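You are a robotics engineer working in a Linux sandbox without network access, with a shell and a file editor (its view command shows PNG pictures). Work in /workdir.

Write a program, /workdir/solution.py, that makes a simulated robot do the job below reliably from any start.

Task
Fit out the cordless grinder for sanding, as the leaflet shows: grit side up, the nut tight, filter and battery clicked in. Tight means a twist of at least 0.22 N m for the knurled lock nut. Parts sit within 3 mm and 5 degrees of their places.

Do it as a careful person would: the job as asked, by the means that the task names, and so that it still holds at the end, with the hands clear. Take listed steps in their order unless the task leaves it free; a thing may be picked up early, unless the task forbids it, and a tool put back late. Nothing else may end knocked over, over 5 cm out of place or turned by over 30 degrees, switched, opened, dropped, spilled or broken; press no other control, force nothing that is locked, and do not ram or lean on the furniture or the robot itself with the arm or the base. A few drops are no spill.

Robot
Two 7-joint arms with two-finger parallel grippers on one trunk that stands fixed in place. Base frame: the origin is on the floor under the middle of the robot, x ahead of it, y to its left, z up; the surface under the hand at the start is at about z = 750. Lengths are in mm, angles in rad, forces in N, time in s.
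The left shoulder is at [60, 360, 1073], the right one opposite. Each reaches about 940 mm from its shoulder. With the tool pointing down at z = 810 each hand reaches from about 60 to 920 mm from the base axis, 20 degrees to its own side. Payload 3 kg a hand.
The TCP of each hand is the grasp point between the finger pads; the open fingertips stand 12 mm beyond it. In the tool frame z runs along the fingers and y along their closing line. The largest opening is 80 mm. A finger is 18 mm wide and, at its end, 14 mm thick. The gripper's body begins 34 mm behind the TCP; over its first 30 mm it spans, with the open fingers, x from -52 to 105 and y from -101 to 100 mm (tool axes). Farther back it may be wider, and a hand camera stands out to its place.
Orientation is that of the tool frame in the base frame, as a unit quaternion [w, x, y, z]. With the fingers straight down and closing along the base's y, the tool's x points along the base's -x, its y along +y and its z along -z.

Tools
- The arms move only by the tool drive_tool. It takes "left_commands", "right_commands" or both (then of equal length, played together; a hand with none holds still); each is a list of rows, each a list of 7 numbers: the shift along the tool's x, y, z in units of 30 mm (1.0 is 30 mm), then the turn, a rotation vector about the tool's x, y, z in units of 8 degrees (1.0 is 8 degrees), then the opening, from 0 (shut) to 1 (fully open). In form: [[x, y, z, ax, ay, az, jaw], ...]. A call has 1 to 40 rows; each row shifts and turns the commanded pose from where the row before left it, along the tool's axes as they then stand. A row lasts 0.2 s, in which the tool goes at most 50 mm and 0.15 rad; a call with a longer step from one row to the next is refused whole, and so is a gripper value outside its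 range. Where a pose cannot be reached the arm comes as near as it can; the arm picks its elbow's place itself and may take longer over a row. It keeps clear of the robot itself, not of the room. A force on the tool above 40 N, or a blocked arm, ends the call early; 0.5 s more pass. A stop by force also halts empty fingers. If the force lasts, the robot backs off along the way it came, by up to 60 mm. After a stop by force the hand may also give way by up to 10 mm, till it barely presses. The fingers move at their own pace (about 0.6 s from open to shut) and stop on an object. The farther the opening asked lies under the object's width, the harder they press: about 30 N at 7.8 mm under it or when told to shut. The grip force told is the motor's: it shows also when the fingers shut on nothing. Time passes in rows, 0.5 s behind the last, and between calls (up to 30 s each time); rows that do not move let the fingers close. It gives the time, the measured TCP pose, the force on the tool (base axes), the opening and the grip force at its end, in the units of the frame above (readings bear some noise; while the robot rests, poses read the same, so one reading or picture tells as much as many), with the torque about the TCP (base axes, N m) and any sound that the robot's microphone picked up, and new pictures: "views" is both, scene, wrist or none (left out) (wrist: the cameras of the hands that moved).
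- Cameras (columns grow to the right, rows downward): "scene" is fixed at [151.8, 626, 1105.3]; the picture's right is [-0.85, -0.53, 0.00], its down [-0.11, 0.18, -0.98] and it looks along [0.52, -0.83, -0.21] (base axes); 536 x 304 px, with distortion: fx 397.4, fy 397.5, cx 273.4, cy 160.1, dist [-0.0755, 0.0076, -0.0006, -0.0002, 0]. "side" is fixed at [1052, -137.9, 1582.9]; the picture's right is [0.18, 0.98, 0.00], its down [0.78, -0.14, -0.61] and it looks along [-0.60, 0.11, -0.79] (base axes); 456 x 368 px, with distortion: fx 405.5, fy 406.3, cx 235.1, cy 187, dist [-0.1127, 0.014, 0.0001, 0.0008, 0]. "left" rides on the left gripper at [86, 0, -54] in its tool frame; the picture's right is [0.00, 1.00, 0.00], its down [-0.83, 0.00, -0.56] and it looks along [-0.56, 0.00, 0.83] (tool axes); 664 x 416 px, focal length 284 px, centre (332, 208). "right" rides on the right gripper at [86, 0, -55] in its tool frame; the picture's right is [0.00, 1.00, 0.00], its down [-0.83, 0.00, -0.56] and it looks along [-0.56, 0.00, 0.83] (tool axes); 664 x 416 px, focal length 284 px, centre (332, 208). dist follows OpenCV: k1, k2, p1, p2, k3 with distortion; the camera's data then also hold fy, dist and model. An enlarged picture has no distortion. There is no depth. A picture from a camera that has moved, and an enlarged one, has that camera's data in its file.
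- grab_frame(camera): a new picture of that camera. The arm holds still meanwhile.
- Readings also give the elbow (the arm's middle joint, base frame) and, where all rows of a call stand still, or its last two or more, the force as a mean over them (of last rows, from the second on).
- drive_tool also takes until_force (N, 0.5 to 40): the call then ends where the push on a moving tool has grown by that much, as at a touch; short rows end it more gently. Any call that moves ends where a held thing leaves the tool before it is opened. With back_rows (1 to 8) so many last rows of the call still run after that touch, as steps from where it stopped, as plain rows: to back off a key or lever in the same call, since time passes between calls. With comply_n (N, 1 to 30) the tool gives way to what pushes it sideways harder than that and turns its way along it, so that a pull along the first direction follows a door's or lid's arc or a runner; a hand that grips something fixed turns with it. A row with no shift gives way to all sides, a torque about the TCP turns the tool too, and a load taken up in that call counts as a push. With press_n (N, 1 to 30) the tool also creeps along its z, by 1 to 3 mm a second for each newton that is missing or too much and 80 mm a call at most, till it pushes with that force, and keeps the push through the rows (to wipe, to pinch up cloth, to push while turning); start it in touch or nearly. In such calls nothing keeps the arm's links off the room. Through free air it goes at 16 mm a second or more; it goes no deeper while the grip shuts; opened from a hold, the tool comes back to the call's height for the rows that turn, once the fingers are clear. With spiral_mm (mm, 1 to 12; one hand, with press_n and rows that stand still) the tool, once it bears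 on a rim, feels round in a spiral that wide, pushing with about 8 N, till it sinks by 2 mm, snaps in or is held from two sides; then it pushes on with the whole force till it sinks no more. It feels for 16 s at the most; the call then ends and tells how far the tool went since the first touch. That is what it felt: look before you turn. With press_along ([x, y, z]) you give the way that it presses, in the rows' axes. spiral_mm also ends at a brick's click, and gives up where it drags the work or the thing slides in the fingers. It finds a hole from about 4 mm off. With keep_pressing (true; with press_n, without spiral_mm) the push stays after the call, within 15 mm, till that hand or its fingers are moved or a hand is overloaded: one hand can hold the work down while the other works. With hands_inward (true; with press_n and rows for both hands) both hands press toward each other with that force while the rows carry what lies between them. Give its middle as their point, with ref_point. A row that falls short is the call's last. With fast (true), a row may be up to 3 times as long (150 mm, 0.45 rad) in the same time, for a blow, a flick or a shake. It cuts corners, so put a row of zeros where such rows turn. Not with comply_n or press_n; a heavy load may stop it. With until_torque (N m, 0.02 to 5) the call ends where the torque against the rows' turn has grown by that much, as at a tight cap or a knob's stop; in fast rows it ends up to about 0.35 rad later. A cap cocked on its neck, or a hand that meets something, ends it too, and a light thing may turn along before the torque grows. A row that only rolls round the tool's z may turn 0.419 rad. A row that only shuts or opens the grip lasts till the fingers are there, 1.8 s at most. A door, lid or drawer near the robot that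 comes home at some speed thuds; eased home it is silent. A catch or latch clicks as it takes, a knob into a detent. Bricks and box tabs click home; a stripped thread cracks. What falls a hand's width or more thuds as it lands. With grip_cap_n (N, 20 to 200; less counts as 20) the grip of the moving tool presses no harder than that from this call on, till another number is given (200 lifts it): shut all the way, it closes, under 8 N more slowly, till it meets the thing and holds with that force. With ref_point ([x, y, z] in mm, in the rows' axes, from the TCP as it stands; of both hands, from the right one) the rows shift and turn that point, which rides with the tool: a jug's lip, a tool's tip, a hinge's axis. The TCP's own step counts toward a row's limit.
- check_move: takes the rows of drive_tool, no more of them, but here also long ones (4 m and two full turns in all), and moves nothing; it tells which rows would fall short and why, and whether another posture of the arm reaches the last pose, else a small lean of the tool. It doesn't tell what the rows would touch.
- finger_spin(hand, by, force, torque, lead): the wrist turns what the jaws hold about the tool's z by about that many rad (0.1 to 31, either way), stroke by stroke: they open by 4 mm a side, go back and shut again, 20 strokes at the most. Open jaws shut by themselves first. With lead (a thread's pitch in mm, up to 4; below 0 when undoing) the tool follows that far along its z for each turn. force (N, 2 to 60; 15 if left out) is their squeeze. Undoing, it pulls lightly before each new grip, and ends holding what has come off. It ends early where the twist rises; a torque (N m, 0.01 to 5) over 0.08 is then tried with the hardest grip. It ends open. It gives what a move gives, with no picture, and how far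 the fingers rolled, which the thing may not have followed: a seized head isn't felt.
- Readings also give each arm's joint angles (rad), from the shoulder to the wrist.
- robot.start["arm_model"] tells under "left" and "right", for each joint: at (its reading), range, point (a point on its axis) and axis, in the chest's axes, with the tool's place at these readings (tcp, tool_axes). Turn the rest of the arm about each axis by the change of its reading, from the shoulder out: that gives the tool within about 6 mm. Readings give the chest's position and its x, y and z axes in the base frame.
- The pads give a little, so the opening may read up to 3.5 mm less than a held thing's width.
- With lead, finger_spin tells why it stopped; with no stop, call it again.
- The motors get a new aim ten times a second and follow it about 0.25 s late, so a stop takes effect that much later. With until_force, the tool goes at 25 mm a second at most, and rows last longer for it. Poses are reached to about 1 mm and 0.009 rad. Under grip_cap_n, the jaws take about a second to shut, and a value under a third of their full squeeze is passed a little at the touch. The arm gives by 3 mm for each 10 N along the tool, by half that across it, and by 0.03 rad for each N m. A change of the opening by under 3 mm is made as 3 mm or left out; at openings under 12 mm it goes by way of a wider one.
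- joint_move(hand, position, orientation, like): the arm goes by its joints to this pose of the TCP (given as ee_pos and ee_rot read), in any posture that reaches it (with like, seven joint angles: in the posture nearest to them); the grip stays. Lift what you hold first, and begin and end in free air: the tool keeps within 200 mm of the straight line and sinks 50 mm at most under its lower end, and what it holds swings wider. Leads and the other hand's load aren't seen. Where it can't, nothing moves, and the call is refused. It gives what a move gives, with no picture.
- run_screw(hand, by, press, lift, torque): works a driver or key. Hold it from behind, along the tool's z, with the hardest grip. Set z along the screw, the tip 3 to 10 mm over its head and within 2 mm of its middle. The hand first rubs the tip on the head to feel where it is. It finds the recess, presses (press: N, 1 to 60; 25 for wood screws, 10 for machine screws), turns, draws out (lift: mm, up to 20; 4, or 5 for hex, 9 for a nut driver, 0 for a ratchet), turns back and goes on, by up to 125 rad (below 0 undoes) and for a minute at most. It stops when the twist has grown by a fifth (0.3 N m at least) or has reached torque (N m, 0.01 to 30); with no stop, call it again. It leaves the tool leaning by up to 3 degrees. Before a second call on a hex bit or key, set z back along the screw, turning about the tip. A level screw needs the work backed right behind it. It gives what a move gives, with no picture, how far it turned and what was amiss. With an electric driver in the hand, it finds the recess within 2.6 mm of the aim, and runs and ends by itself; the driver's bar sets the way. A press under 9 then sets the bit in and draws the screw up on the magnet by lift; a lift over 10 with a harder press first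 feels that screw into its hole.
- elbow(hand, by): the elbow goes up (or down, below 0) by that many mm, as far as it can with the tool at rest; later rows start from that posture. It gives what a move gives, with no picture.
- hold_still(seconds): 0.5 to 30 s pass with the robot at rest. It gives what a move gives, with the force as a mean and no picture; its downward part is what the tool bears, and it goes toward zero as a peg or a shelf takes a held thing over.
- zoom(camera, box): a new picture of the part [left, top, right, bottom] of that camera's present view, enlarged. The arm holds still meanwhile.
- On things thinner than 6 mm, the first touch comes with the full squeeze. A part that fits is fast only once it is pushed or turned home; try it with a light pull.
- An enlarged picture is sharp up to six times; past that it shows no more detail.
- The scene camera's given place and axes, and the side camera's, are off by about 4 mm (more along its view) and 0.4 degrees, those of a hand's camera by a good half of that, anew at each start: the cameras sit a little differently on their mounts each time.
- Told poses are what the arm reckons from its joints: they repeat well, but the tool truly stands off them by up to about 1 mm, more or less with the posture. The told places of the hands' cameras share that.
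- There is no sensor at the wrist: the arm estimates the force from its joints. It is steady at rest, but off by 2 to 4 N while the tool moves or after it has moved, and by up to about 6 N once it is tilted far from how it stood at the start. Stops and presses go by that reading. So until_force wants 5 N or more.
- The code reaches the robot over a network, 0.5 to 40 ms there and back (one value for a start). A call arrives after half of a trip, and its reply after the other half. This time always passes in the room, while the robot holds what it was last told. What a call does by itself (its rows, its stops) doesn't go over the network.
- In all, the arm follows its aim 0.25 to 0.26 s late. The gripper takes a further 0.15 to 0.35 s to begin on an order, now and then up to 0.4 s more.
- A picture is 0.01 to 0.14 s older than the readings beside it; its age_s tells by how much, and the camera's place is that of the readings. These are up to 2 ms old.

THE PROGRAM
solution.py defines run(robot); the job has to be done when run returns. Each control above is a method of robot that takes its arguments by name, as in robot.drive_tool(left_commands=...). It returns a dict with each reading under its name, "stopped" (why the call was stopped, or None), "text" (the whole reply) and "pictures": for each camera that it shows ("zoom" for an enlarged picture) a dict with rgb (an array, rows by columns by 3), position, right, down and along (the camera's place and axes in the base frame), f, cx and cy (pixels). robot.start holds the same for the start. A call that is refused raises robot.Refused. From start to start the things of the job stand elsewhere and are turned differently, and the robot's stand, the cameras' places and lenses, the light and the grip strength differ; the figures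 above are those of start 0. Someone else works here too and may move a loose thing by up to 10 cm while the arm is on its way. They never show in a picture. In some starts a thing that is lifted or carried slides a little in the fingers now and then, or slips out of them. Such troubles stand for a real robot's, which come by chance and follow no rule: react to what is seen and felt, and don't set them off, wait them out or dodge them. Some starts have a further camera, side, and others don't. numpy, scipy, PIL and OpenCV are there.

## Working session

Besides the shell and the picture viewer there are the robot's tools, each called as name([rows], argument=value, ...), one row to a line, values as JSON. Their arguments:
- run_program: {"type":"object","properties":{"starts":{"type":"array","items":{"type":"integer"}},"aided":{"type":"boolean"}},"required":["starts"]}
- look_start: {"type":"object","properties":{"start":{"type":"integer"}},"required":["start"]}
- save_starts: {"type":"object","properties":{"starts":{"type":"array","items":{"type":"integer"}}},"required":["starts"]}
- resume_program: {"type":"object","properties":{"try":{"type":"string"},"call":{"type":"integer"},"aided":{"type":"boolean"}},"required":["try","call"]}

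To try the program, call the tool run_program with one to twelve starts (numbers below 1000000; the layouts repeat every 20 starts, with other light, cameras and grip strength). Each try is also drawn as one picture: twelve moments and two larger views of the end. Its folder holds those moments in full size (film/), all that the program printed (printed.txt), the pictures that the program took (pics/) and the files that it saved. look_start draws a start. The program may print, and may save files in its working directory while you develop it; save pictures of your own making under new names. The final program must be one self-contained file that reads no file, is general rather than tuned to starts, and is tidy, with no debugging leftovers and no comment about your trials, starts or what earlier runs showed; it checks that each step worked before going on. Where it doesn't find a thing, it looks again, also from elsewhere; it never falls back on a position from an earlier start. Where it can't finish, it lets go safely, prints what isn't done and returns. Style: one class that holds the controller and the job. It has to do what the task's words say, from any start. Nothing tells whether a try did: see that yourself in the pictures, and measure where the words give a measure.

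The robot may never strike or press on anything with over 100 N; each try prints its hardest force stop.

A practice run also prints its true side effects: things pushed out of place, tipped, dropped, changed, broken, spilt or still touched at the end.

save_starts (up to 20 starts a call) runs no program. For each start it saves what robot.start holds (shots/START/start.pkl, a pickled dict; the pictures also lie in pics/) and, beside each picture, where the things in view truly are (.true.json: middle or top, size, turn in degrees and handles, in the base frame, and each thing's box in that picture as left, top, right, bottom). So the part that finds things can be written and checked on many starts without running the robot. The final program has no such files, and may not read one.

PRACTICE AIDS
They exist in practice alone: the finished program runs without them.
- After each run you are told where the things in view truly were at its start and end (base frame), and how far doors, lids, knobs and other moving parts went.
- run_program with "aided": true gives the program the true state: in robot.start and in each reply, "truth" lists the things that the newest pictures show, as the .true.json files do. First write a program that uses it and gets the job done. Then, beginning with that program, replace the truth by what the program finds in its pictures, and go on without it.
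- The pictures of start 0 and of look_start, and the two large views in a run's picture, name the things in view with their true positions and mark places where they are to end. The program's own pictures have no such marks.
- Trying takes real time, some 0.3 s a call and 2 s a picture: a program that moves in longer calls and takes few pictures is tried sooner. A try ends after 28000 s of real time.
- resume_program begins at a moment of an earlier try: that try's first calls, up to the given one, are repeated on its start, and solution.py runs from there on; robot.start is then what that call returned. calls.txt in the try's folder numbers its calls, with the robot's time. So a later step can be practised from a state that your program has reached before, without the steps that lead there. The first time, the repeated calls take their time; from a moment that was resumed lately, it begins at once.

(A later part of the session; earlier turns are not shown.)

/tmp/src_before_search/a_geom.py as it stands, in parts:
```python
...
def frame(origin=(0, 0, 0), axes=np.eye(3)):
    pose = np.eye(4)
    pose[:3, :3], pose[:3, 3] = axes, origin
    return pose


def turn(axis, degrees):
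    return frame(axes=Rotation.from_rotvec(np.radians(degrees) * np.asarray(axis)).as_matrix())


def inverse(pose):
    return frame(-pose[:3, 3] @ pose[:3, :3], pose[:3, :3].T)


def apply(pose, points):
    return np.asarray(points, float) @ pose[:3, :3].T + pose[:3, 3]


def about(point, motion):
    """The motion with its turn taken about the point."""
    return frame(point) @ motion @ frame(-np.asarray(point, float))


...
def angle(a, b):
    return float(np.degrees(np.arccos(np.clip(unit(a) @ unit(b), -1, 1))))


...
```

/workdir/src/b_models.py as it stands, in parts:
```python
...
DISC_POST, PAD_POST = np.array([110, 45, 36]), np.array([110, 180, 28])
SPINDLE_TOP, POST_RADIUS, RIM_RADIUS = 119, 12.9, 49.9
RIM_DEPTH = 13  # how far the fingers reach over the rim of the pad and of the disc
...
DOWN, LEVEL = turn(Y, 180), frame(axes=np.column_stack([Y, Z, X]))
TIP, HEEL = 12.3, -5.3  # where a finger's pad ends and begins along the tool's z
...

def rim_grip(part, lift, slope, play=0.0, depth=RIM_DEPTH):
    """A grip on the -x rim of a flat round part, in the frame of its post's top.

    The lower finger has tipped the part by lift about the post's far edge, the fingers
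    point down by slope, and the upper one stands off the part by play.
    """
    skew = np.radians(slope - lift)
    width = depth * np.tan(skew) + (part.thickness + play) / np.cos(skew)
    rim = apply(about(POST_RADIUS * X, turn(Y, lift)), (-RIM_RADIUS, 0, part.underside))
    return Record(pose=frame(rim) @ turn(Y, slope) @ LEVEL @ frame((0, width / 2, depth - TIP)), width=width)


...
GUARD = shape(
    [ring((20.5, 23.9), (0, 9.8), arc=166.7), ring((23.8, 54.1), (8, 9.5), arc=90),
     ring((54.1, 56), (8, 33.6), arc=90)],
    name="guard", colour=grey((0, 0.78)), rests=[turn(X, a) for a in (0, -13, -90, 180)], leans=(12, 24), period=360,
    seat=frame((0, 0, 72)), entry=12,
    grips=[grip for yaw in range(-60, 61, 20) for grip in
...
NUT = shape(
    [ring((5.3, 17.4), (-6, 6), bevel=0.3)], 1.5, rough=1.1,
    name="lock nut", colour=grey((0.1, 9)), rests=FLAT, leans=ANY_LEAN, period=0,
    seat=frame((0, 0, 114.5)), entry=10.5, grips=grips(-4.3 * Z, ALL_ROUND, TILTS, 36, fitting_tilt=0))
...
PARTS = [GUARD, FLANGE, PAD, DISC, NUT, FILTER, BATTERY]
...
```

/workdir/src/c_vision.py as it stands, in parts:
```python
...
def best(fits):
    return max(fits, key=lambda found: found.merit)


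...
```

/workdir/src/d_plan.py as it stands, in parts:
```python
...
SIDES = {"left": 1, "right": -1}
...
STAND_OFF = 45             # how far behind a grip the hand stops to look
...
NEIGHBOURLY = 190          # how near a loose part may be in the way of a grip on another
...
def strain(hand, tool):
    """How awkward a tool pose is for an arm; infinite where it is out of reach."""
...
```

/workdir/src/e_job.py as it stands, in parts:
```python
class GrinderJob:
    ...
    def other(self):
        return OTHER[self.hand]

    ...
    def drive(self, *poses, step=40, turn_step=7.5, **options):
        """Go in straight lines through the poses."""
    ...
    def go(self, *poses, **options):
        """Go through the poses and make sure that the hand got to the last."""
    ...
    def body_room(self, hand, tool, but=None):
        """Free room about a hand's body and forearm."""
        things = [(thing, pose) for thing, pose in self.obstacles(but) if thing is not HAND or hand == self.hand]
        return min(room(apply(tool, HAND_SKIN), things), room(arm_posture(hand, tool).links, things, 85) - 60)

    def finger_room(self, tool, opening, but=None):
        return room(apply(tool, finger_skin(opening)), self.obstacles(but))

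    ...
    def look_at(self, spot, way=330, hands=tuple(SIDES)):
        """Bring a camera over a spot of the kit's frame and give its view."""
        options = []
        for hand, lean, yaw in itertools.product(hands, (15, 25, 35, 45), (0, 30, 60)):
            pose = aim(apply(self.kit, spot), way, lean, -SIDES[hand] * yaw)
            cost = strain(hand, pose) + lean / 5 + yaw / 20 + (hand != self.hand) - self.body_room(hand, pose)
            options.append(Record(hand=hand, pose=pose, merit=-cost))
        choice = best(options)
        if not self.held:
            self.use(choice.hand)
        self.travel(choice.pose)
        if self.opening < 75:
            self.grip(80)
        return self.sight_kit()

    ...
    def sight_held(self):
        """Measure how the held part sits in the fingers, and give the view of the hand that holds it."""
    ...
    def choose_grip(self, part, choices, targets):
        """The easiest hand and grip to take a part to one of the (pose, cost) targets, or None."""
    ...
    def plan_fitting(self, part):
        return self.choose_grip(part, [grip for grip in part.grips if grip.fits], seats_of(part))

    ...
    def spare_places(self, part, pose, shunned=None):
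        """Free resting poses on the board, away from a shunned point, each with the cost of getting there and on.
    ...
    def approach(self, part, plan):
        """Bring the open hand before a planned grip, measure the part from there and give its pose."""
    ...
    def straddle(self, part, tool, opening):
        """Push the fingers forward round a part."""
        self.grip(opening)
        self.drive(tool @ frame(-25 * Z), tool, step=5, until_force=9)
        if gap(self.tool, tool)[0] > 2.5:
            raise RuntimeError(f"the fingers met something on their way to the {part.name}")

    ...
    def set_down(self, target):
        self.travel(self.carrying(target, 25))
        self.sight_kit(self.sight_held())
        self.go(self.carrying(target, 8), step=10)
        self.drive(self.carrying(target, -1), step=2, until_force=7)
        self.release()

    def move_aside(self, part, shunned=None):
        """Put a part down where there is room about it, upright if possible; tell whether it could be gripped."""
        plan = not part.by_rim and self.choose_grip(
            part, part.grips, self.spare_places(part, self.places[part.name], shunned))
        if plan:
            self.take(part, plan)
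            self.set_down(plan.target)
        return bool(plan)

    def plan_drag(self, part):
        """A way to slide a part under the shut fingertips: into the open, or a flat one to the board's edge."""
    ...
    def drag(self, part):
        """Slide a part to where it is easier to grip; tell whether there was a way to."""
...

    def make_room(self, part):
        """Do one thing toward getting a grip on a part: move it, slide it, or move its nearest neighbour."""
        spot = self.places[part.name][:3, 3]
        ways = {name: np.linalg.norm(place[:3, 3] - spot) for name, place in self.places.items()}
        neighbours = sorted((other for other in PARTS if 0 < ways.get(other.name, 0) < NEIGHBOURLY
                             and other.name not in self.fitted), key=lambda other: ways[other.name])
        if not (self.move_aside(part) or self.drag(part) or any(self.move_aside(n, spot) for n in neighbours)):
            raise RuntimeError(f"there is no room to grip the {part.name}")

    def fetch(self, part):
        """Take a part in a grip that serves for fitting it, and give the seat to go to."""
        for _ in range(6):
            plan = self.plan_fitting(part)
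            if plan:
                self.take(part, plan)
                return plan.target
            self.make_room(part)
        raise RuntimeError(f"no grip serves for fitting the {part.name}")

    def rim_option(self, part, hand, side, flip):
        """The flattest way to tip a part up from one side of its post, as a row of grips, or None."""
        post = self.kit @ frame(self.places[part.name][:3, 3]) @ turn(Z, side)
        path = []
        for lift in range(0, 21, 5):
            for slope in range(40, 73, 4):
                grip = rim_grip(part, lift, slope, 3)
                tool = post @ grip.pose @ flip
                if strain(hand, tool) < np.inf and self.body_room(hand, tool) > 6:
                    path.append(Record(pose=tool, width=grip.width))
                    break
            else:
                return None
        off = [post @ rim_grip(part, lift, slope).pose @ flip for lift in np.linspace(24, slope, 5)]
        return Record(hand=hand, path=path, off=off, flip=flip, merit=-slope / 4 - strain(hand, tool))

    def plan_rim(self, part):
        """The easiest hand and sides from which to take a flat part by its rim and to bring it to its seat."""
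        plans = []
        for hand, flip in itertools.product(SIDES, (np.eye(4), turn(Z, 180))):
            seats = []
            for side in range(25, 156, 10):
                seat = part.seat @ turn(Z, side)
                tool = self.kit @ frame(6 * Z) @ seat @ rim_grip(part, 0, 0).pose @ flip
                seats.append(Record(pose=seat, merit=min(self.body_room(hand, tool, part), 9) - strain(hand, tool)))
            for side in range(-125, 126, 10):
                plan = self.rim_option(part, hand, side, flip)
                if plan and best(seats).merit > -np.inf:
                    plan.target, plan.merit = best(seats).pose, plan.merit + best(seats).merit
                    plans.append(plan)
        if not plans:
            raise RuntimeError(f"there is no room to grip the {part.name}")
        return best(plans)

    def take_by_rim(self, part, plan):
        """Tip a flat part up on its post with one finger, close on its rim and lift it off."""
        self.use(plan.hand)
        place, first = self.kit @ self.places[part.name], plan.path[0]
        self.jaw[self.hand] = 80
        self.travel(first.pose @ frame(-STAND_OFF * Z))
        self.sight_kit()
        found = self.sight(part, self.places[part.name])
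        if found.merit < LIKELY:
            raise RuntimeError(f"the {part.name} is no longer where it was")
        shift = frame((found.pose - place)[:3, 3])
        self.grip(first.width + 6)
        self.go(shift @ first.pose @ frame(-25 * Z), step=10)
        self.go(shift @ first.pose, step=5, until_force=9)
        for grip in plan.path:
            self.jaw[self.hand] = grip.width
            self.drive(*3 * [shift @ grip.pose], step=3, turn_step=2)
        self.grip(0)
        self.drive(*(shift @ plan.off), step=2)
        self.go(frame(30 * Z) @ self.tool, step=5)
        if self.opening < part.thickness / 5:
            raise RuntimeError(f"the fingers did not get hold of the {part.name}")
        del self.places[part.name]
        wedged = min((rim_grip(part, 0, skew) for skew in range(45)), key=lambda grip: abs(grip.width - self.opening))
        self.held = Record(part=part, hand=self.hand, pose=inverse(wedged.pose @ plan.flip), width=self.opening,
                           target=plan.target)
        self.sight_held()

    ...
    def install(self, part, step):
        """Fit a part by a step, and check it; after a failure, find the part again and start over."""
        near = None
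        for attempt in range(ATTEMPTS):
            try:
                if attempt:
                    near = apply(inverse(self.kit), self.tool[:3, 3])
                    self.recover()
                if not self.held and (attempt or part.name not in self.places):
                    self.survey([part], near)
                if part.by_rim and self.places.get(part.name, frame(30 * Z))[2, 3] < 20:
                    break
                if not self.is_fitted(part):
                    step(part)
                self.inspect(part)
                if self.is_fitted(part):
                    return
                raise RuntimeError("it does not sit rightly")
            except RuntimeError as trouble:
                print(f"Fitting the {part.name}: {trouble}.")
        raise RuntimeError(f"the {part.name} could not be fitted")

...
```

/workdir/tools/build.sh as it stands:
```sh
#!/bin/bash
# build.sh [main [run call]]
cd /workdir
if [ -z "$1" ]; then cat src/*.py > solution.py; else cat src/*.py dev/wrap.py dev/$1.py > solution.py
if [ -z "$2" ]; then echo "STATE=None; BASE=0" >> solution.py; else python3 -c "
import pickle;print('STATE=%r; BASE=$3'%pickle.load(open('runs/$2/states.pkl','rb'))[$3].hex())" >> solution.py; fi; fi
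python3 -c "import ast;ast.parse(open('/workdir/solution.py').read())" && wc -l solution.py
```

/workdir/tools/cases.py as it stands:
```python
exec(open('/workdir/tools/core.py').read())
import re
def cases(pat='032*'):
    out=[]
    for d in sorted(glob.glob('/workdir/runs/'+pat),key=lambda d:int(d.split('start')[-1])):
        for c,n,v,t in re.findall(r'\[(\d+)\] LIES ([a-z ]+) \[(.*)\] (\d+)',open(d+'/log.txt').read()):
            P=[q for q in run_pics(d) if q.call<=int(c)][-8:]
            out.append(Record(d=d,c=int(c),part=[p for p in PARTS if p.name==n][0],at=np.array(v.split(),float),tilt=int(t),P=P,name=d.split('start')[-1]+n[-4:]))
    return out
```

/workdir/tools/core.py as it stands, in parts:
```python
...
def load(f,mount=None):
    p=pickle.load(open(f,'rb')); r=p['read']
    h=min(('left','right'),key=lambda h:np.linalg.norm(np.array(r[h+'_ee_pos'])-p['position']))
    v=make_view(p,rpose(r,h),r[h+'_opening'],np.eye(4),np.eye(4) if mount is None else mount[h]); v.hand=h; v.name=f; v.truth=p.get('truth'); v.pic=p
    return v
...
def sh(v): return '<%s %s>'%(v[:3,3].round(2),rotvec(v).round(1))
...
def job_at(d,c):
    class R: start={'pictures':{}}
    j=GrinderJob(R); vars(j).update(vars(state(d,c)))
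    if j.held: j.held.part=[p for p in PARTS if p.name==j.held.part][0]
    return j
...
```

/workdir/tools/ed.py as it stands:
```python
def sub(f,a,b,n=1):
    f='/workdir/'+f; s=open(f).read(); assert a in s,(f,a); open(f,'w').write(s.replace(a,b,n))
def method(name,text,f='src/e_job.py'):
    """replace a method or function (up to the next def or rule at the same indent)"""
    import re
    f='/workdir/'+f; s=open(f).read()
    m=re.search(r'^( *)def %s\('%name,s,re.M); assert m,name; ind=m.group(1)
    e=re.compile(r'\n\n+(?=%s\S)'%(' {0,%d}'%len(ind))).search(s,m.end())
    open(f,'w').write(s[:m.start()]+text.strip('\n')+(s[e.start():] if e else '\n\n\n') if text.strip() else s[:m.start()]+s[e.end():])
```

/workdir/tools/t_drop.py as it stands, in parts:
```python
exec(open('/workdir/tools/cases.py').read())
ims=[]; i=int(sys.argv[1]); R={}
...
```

```bash
cd /workdir && cat > /tmp/e.py <<'EOF'
exec(open('/workdir/tools/ed.py').read())
M='src/b_models.py'; J='src/e_job.py'
method('rim_grip','''
def rim_grip(part, lift, slope, play=0.0, depth=RIM_DEPTH, pivot=POST_RADIUS):
    """A grip that reaches by depth over the -x rim of a flat round part, in the frame in which that rested.

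    The lower finger has tipped the part by lift about a pivot beyond its middle, the fingers
    point down by slope, and the upper one stands off the part by play.
    """
    skew = np.radians(slope - lift)
    width = depth * np.tan(skew) + (part.thickness + play) / np.cos(skew)
    rim = apply(about(pivot * X, turn(Y, lift)), (-RIM_RADIUS, 0, part.underside))
    return Record(pose=frame(rim) @ turn(Y, slope) @ LEVEL @ frame((0, width / 2, depth - TIP)), width=width)
''',M)
method('move_aside','''
    def plan_move(self, part, shunned=None):
        """A plan to put a part down where there is room about it, upright if possible, or None."""
        places = self.spare_places(part, self.places[part.name], shunned)
        return None if part.by_rim else self.choose_grip(part, part.grips, places)

    def move_aside(self, part, shunned=None):
        plan = self.plan_move(part, shunned)
        if plan:
            self.take(part, plan)
            self.set_down(plan.target)
        return bool(plan)
''')
method('make_room','''
    def blocks(self, other, part):
        """Whether a part could be gripped if the other one were gone."""
        place = self.places.pop(other.name)
        plan = self.plan_rim(part) if part.by_rim else self.plan_move(part)
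        self.places[other.name] = place
        return bool(plan)

    def make_room(self, part):
        """Do one thing toward getting a good grip on a part: move it, move a neighbour, or slide it."""
        spot = self.places[part.name][:3, 3]
        ways = {name: np.linalg.norm(place[:3, 3] - spot) for name, place in self.places.items()}
        neighbours = sorted((other for other in PARTS if 0 < ways.get(other.name, 0) < NEIGHBOURLY
                             and other.name not in self.fitted), key=lambda other: ways[other.name])
        if not (self.move_aside(part)
                or any(self.blocks(other, part) and self.move_aside(other, spot) for other in neighbours)
                or self.drag(part) or any(self.move_aside(other, spot) for other in neighbours)):
            raise RuntimeError(f"there is no room to grip the {part.name}")
''')
method('fetch','''
    def fetch(self, part):
        """Take a part in a grip that serves for fitting it, and give the seat to go to."""
        plan_for, take = (self.plan_rim, self.take_by_rim) if part.by_rim else (self.plan_fitting, self.take)
        for _ in range(6):
            plan = plan_for(part)
            if plan:
                take(part, plan)
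                return plan.target
            self.make_room(part)
        raise RuntimeError(f"no grip serves for fitting the {part.name}")
''')
method('rim_option','''
    def off_post(self, part, hand, side, flip):
        """The flattest way to tip a part up on its post from one side: grips with open fingers, then shut ones."""
        place, path = self.kit @ self.places[part.name] @ side, []
        for lift in range(0, 21, 5):
            for slope in range(40, 73, 4):
                grip = rim_grip(part, lift, slope, 3)
                tool = place @ grip.pose @ flip
                if strain(hand, tool) < np.inf and self.body_room(hand, tool) > 6:
                    path.append(grip)
                    break
            else:
                return None
        return Record(path=path, off=[rim_grip(part, lift, slope) for lift in np.linspace(24, slope, 5)],
                      depth=RIM_DEPTH, merit=-slope / 4 - strain(hand, tool))

    def off_rest(self, part, hand, side, flip):
        """The deepest and straightest way to take a part that leans or juts out, and to raise it about its far edge."""
        place = self.kit @ self.places[part.name] @ side
        for depth, slope in sorted(itertools.product((13, 10, 7, 5), range(0, 73, 8)), key=lambda p: p[1] - 6 * p[0]):
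            grip = rim_grip(part, 0, slope, 2, depth)
            tool = place @ grip.pose @ flip
            if strain(hand, tool) < np.inf and self.finger_room(tool, grip.width + 6) > 1:
                off = [rim_grip(part, lift, slope, 0, depth, RIM_RADIUS) for lift in np.linspace(0, slope, 7)[1:]]
                way = [tool, tool @ frame(-STAND_OFF * Z), *(place @ step.pose @ flip for step in off[1::2])]
                if all(strain(hand, pose) < np.inf and self.body_room(hand, pose, part) > 5
                       and self.finger_room(pose, grip.width + 6, part) > 1 for pose in way):
                    return Record(path=[grip], off=off, depth=depth, merit=depth - slope / 6 - strain(hand, tool))
        return None
''')
method('plan_rim','''
    def plan_rim(self, part):
        """The easiest hand and sides from which to take a flat part by its rim and bring it to its seat, or None."""
        place, plans = self.places[part.name], []
        on_post = place[2, 2] > 0.99 and np.linalg.norm([DISC_POST, PAD_POST] - place[:3, 3], axis=1).min() < 7
        if on_post:
            self.places[part.name] = frame(place[:3, 3])
        over = 0 if place[2, 2] > 0 else 180
        face = about((part.underside + part.thickness / 2) * Z, turn(X, over))
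        for hand, roll in itertools.product(SIDES, (0, 180)):
            seats, flip = [], turn(Z, roll + over)
            for seat in (part.seat @ turn(Z, yaw) for yaw in range(25, 156, 10)):
                tool = self.kit @ frame(6 * Z) @ seat @ rim_grip(part, 0, 0).pose @ turn(Z, roll)
                seats.append(Record(pose=seat, merit=min(self.body_room(hand, tool, part), 9) - strain(hand, tool)))
            for side in (turn(Z, yaw) @ face for yaw in range(-175, 180, 10) if best(seats).merit > -8):
                plan = (self.off_post if on_post else self.off_rest)(part, hand, side, flip)
                if plan:
                    for grip in plan.path + plan.off:
                        grip.pose = side @ grip.pose @ flip
                    plan.merit += best(seats).merit
                    plans.append(Record(hand=hand, roll=roll, grip=plan.path[0], target=best(seats).pose, **vars(plan)))
        return best(plans) if plans else None
''')
method('take_by_rim','''
    def take_by_rim(self, part, plan):
        """Get one finger under a flat part's rim, close on that and lift the part."""
        place = self.approach(part, plan)
        if len(plan.path) > 1:
            place = frame(place[:3, 3], self.kit[:3, :3])
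        self.straddle(part, place @ plan.grip.pose, plan.grip.width + 6)
        for grip in plan.path:
            self.jaw[self.hand] = grip.width
            self.drive(*3 * [place @ grip.pose], step=3, turn_step=2)
        self.grip(0)
        self.drive(*(place @ grip.pose for grip in plan.off), step=2)
        self.go(frame(30 * Z) @ self.tool, step=5)
        if self.opening < part.thickness / 5:
            raise RuntimeError(f"the fingers did not get hold of the {part.name}")
        del self.places[part.name]
        wedged = min((rim_grip(part, 0, skew, 0, plan.depth) for skew in range(45)),
                     key=lambda grip: abs(grip.width - self.opening))
        self.held = Record(part=part, hand=self.hand, pose=inverse(wedged.pose @ turn(Z, plan.roll)),
                           width=self.opening, target=plan.target)
        self.sight_held()
''')
sub(J,'''        if not self.held:
            self.take_by_rim(part, self.plan_rim(part))
        seat = self.held.target
''','''        seat = self.held.target if self.held else self.fetch(part)
''')
sub(J,'''                if part.by_rim and self.places.get(part.name, frame(30 * Z))[2, 3] < 20:
                    break
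''','')
method('run','''
    def attempt(self, action, *arguments):
        """Run an action whose failure does not end the job, and tell whether it worked."""
        try:
            action(*arguments)
        except RuntimeError as trouble:
            print(f"Trouble: {trouble}.")
            return False
        return True

    def run(self):
        steps = (self.fit_guard, self.slide_on, self.lay_on, self.lay_on, self.screw_on, self.click_in, self.click_in)
        level = False
        if self.attempt(self.set_up):
            self.attempt(self.survey, [part for part in PARTS if not part.by_rim])
            for part, step in zip(PARTS, steps):
                if not self.attempt(self.install, part, step):
                    self.attempt(self.let_go if self.held else self.back_off)
                    break
                self.fitted.append(part.name)
                if part is GUARD or NUT.name in self.fitted:
                    level = self.attempt(self.keep_guard_level)
                if part.by_rim:
                    self.attempt(self.park, self.hand)
            for hand in self.hand, self.other:
                self.attempt(self.park, hand)
        undone = [part.name for part in PARTS if part.name not in self.fitted or part is GUARD and not level]
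        print("Not in place: " + ", ".join(undone) + "." if undone else "The grinder is fitted out.")
''')
EOF
python3 /tmp/e.py; tail -12 src/e_job.py; tools/build.sh m_all
```

```text
                if part.by_rim:
                    self.attempt(self.park, self.hand)
            for hand in self.hand, self.other:
                self.attempt(self.park, hand)
        undone = [part.name for part in PARTS if part.name not in self.fitted or part is GUARD and not level]
        print("Not in place: " + ", ".join(undone) + "." if undone else "The grinder is fitted out.")


def run(robot):
    GrinderJob(robot).run()


1806 solution.py
```

```bash
cd /workdir && cat > /tmp/t2.py <<'EOF'
exec(open('/workdir/tools/cases.py').read())
for c in cases():
    f='/tmp/found_%s_2.pkl'%c.name.replace(' ','')
    if not os.path.exists(f): continue
    j=job_at(c.d,c.c); j.places[c.part.name]=P=pickle.load(open(f,'rb')); t=time.time()
    for h in SIDES: j.reading[h+'_ee_pos']=[400,470*SIDES[h]-80,1150]; j.reading[h+'_ee_rot']=[0,0,1,0]
    o='%s %s t%.0f '%(c.name,P[:3,3].round(),angle(P[:3,2],Z))
    if c.part.by_rim:
        p=j.plan_rim(c.part)
        if p: T=P@p.grip.pose; o+='%s roll%d d%d w%.0f m%.1f z%s'%(p.hand,p.roll,p.depth,p.grip.width,p.merit,T[:3,2])
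    else:
        p=j.plan_fitting(c.part)
        if p: o+='fit'
        else:
            p=j.plan_move(c.part)
            if p: o+='move %s w%d %s'%(p.hand,p.grip.width,sh(p.target))
    o+=' (%.0fs)'%(time.time()-t)
    if not p:
        p=j.plan_drag(c.part); o+=' drag '+(str((p.hand,p.shift.round(),p.tool[:3,2])) if p else '-')+'(%.0fs)'%(time.time()-t)
    print(o,flush=True)
EOF
python3 /tmp/t2.py
```

```text
5 pad [109. 141.  17.] t27 left roll180 d7 w8 m12.5 z[-0.06 -0.72 -0.69] (7s)
8 pad [113. 138.  10.] t23 left roll180 d13 w40 m10.2 z[-0.2  -0.01 -0.98] (7s)
11 pad [107. 180.  32.] t1 left roll180 d13 w25 m-1.8 z[ 0.27 -0.61 -0.75] (6s)
12disc [-19. -10. 115.] t15 left roll0 d13 w7 m18.7 z[ 0.95  0.3  -0.03] (9s)
12lter [ -0. 135.  40.] t3 fit (0s)
14lter [ 79. -38.  21.] t90  (1s) drag ('right', array([ 21., -77.,   0.]), array([-0.32,  0.27, -0.91]))(2s)
15 pad [-17.  28. 108.] t24 right roll0 d13 w6 m21.4 z[-0.19  0.97 -0.12] (8s)
15lter [ 48. 151.  97.] t156 move left w44 <[-70.72 352.29  32.  ] [ 110.4   29.6 -110.4]> (1s)
16 pad [115. 161.  24.] t39 left roll180 d13 w6 m21.2 z[ 0.05 -0.78 -0.62] (7s)
16disc [ 27. -74.  30.] t38 right roll0 d13 w20 m13.6 z[ 0.48  0.58 -0.66] (7s)
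16lter [  1. 119.  53.] t21 fit (0s)
17 pad [35. 93. 51.] t99 left roll0 d13 w6 m21.2 z[-0.17 -0.25 -0.95] (9s)
18disc [83. 69. 26.] t151 left roll0 d13 w35 m10.4 z[ 0.03 -0.07 -1.  ] (11s)
19disc [111. -21.   2.] t0  (6s) drag -(9s)
22disc [-68. -28.  34.] t146 right roll0 d13 w12 m14.8 z[ 0.39 -0.65 -0.65] (14s)
22lter [121.   1.  46.] t158  (1s) drag ('right', array([  -0., -120.,    0.]), array([-0.,  0., -1.]))(2s)
```

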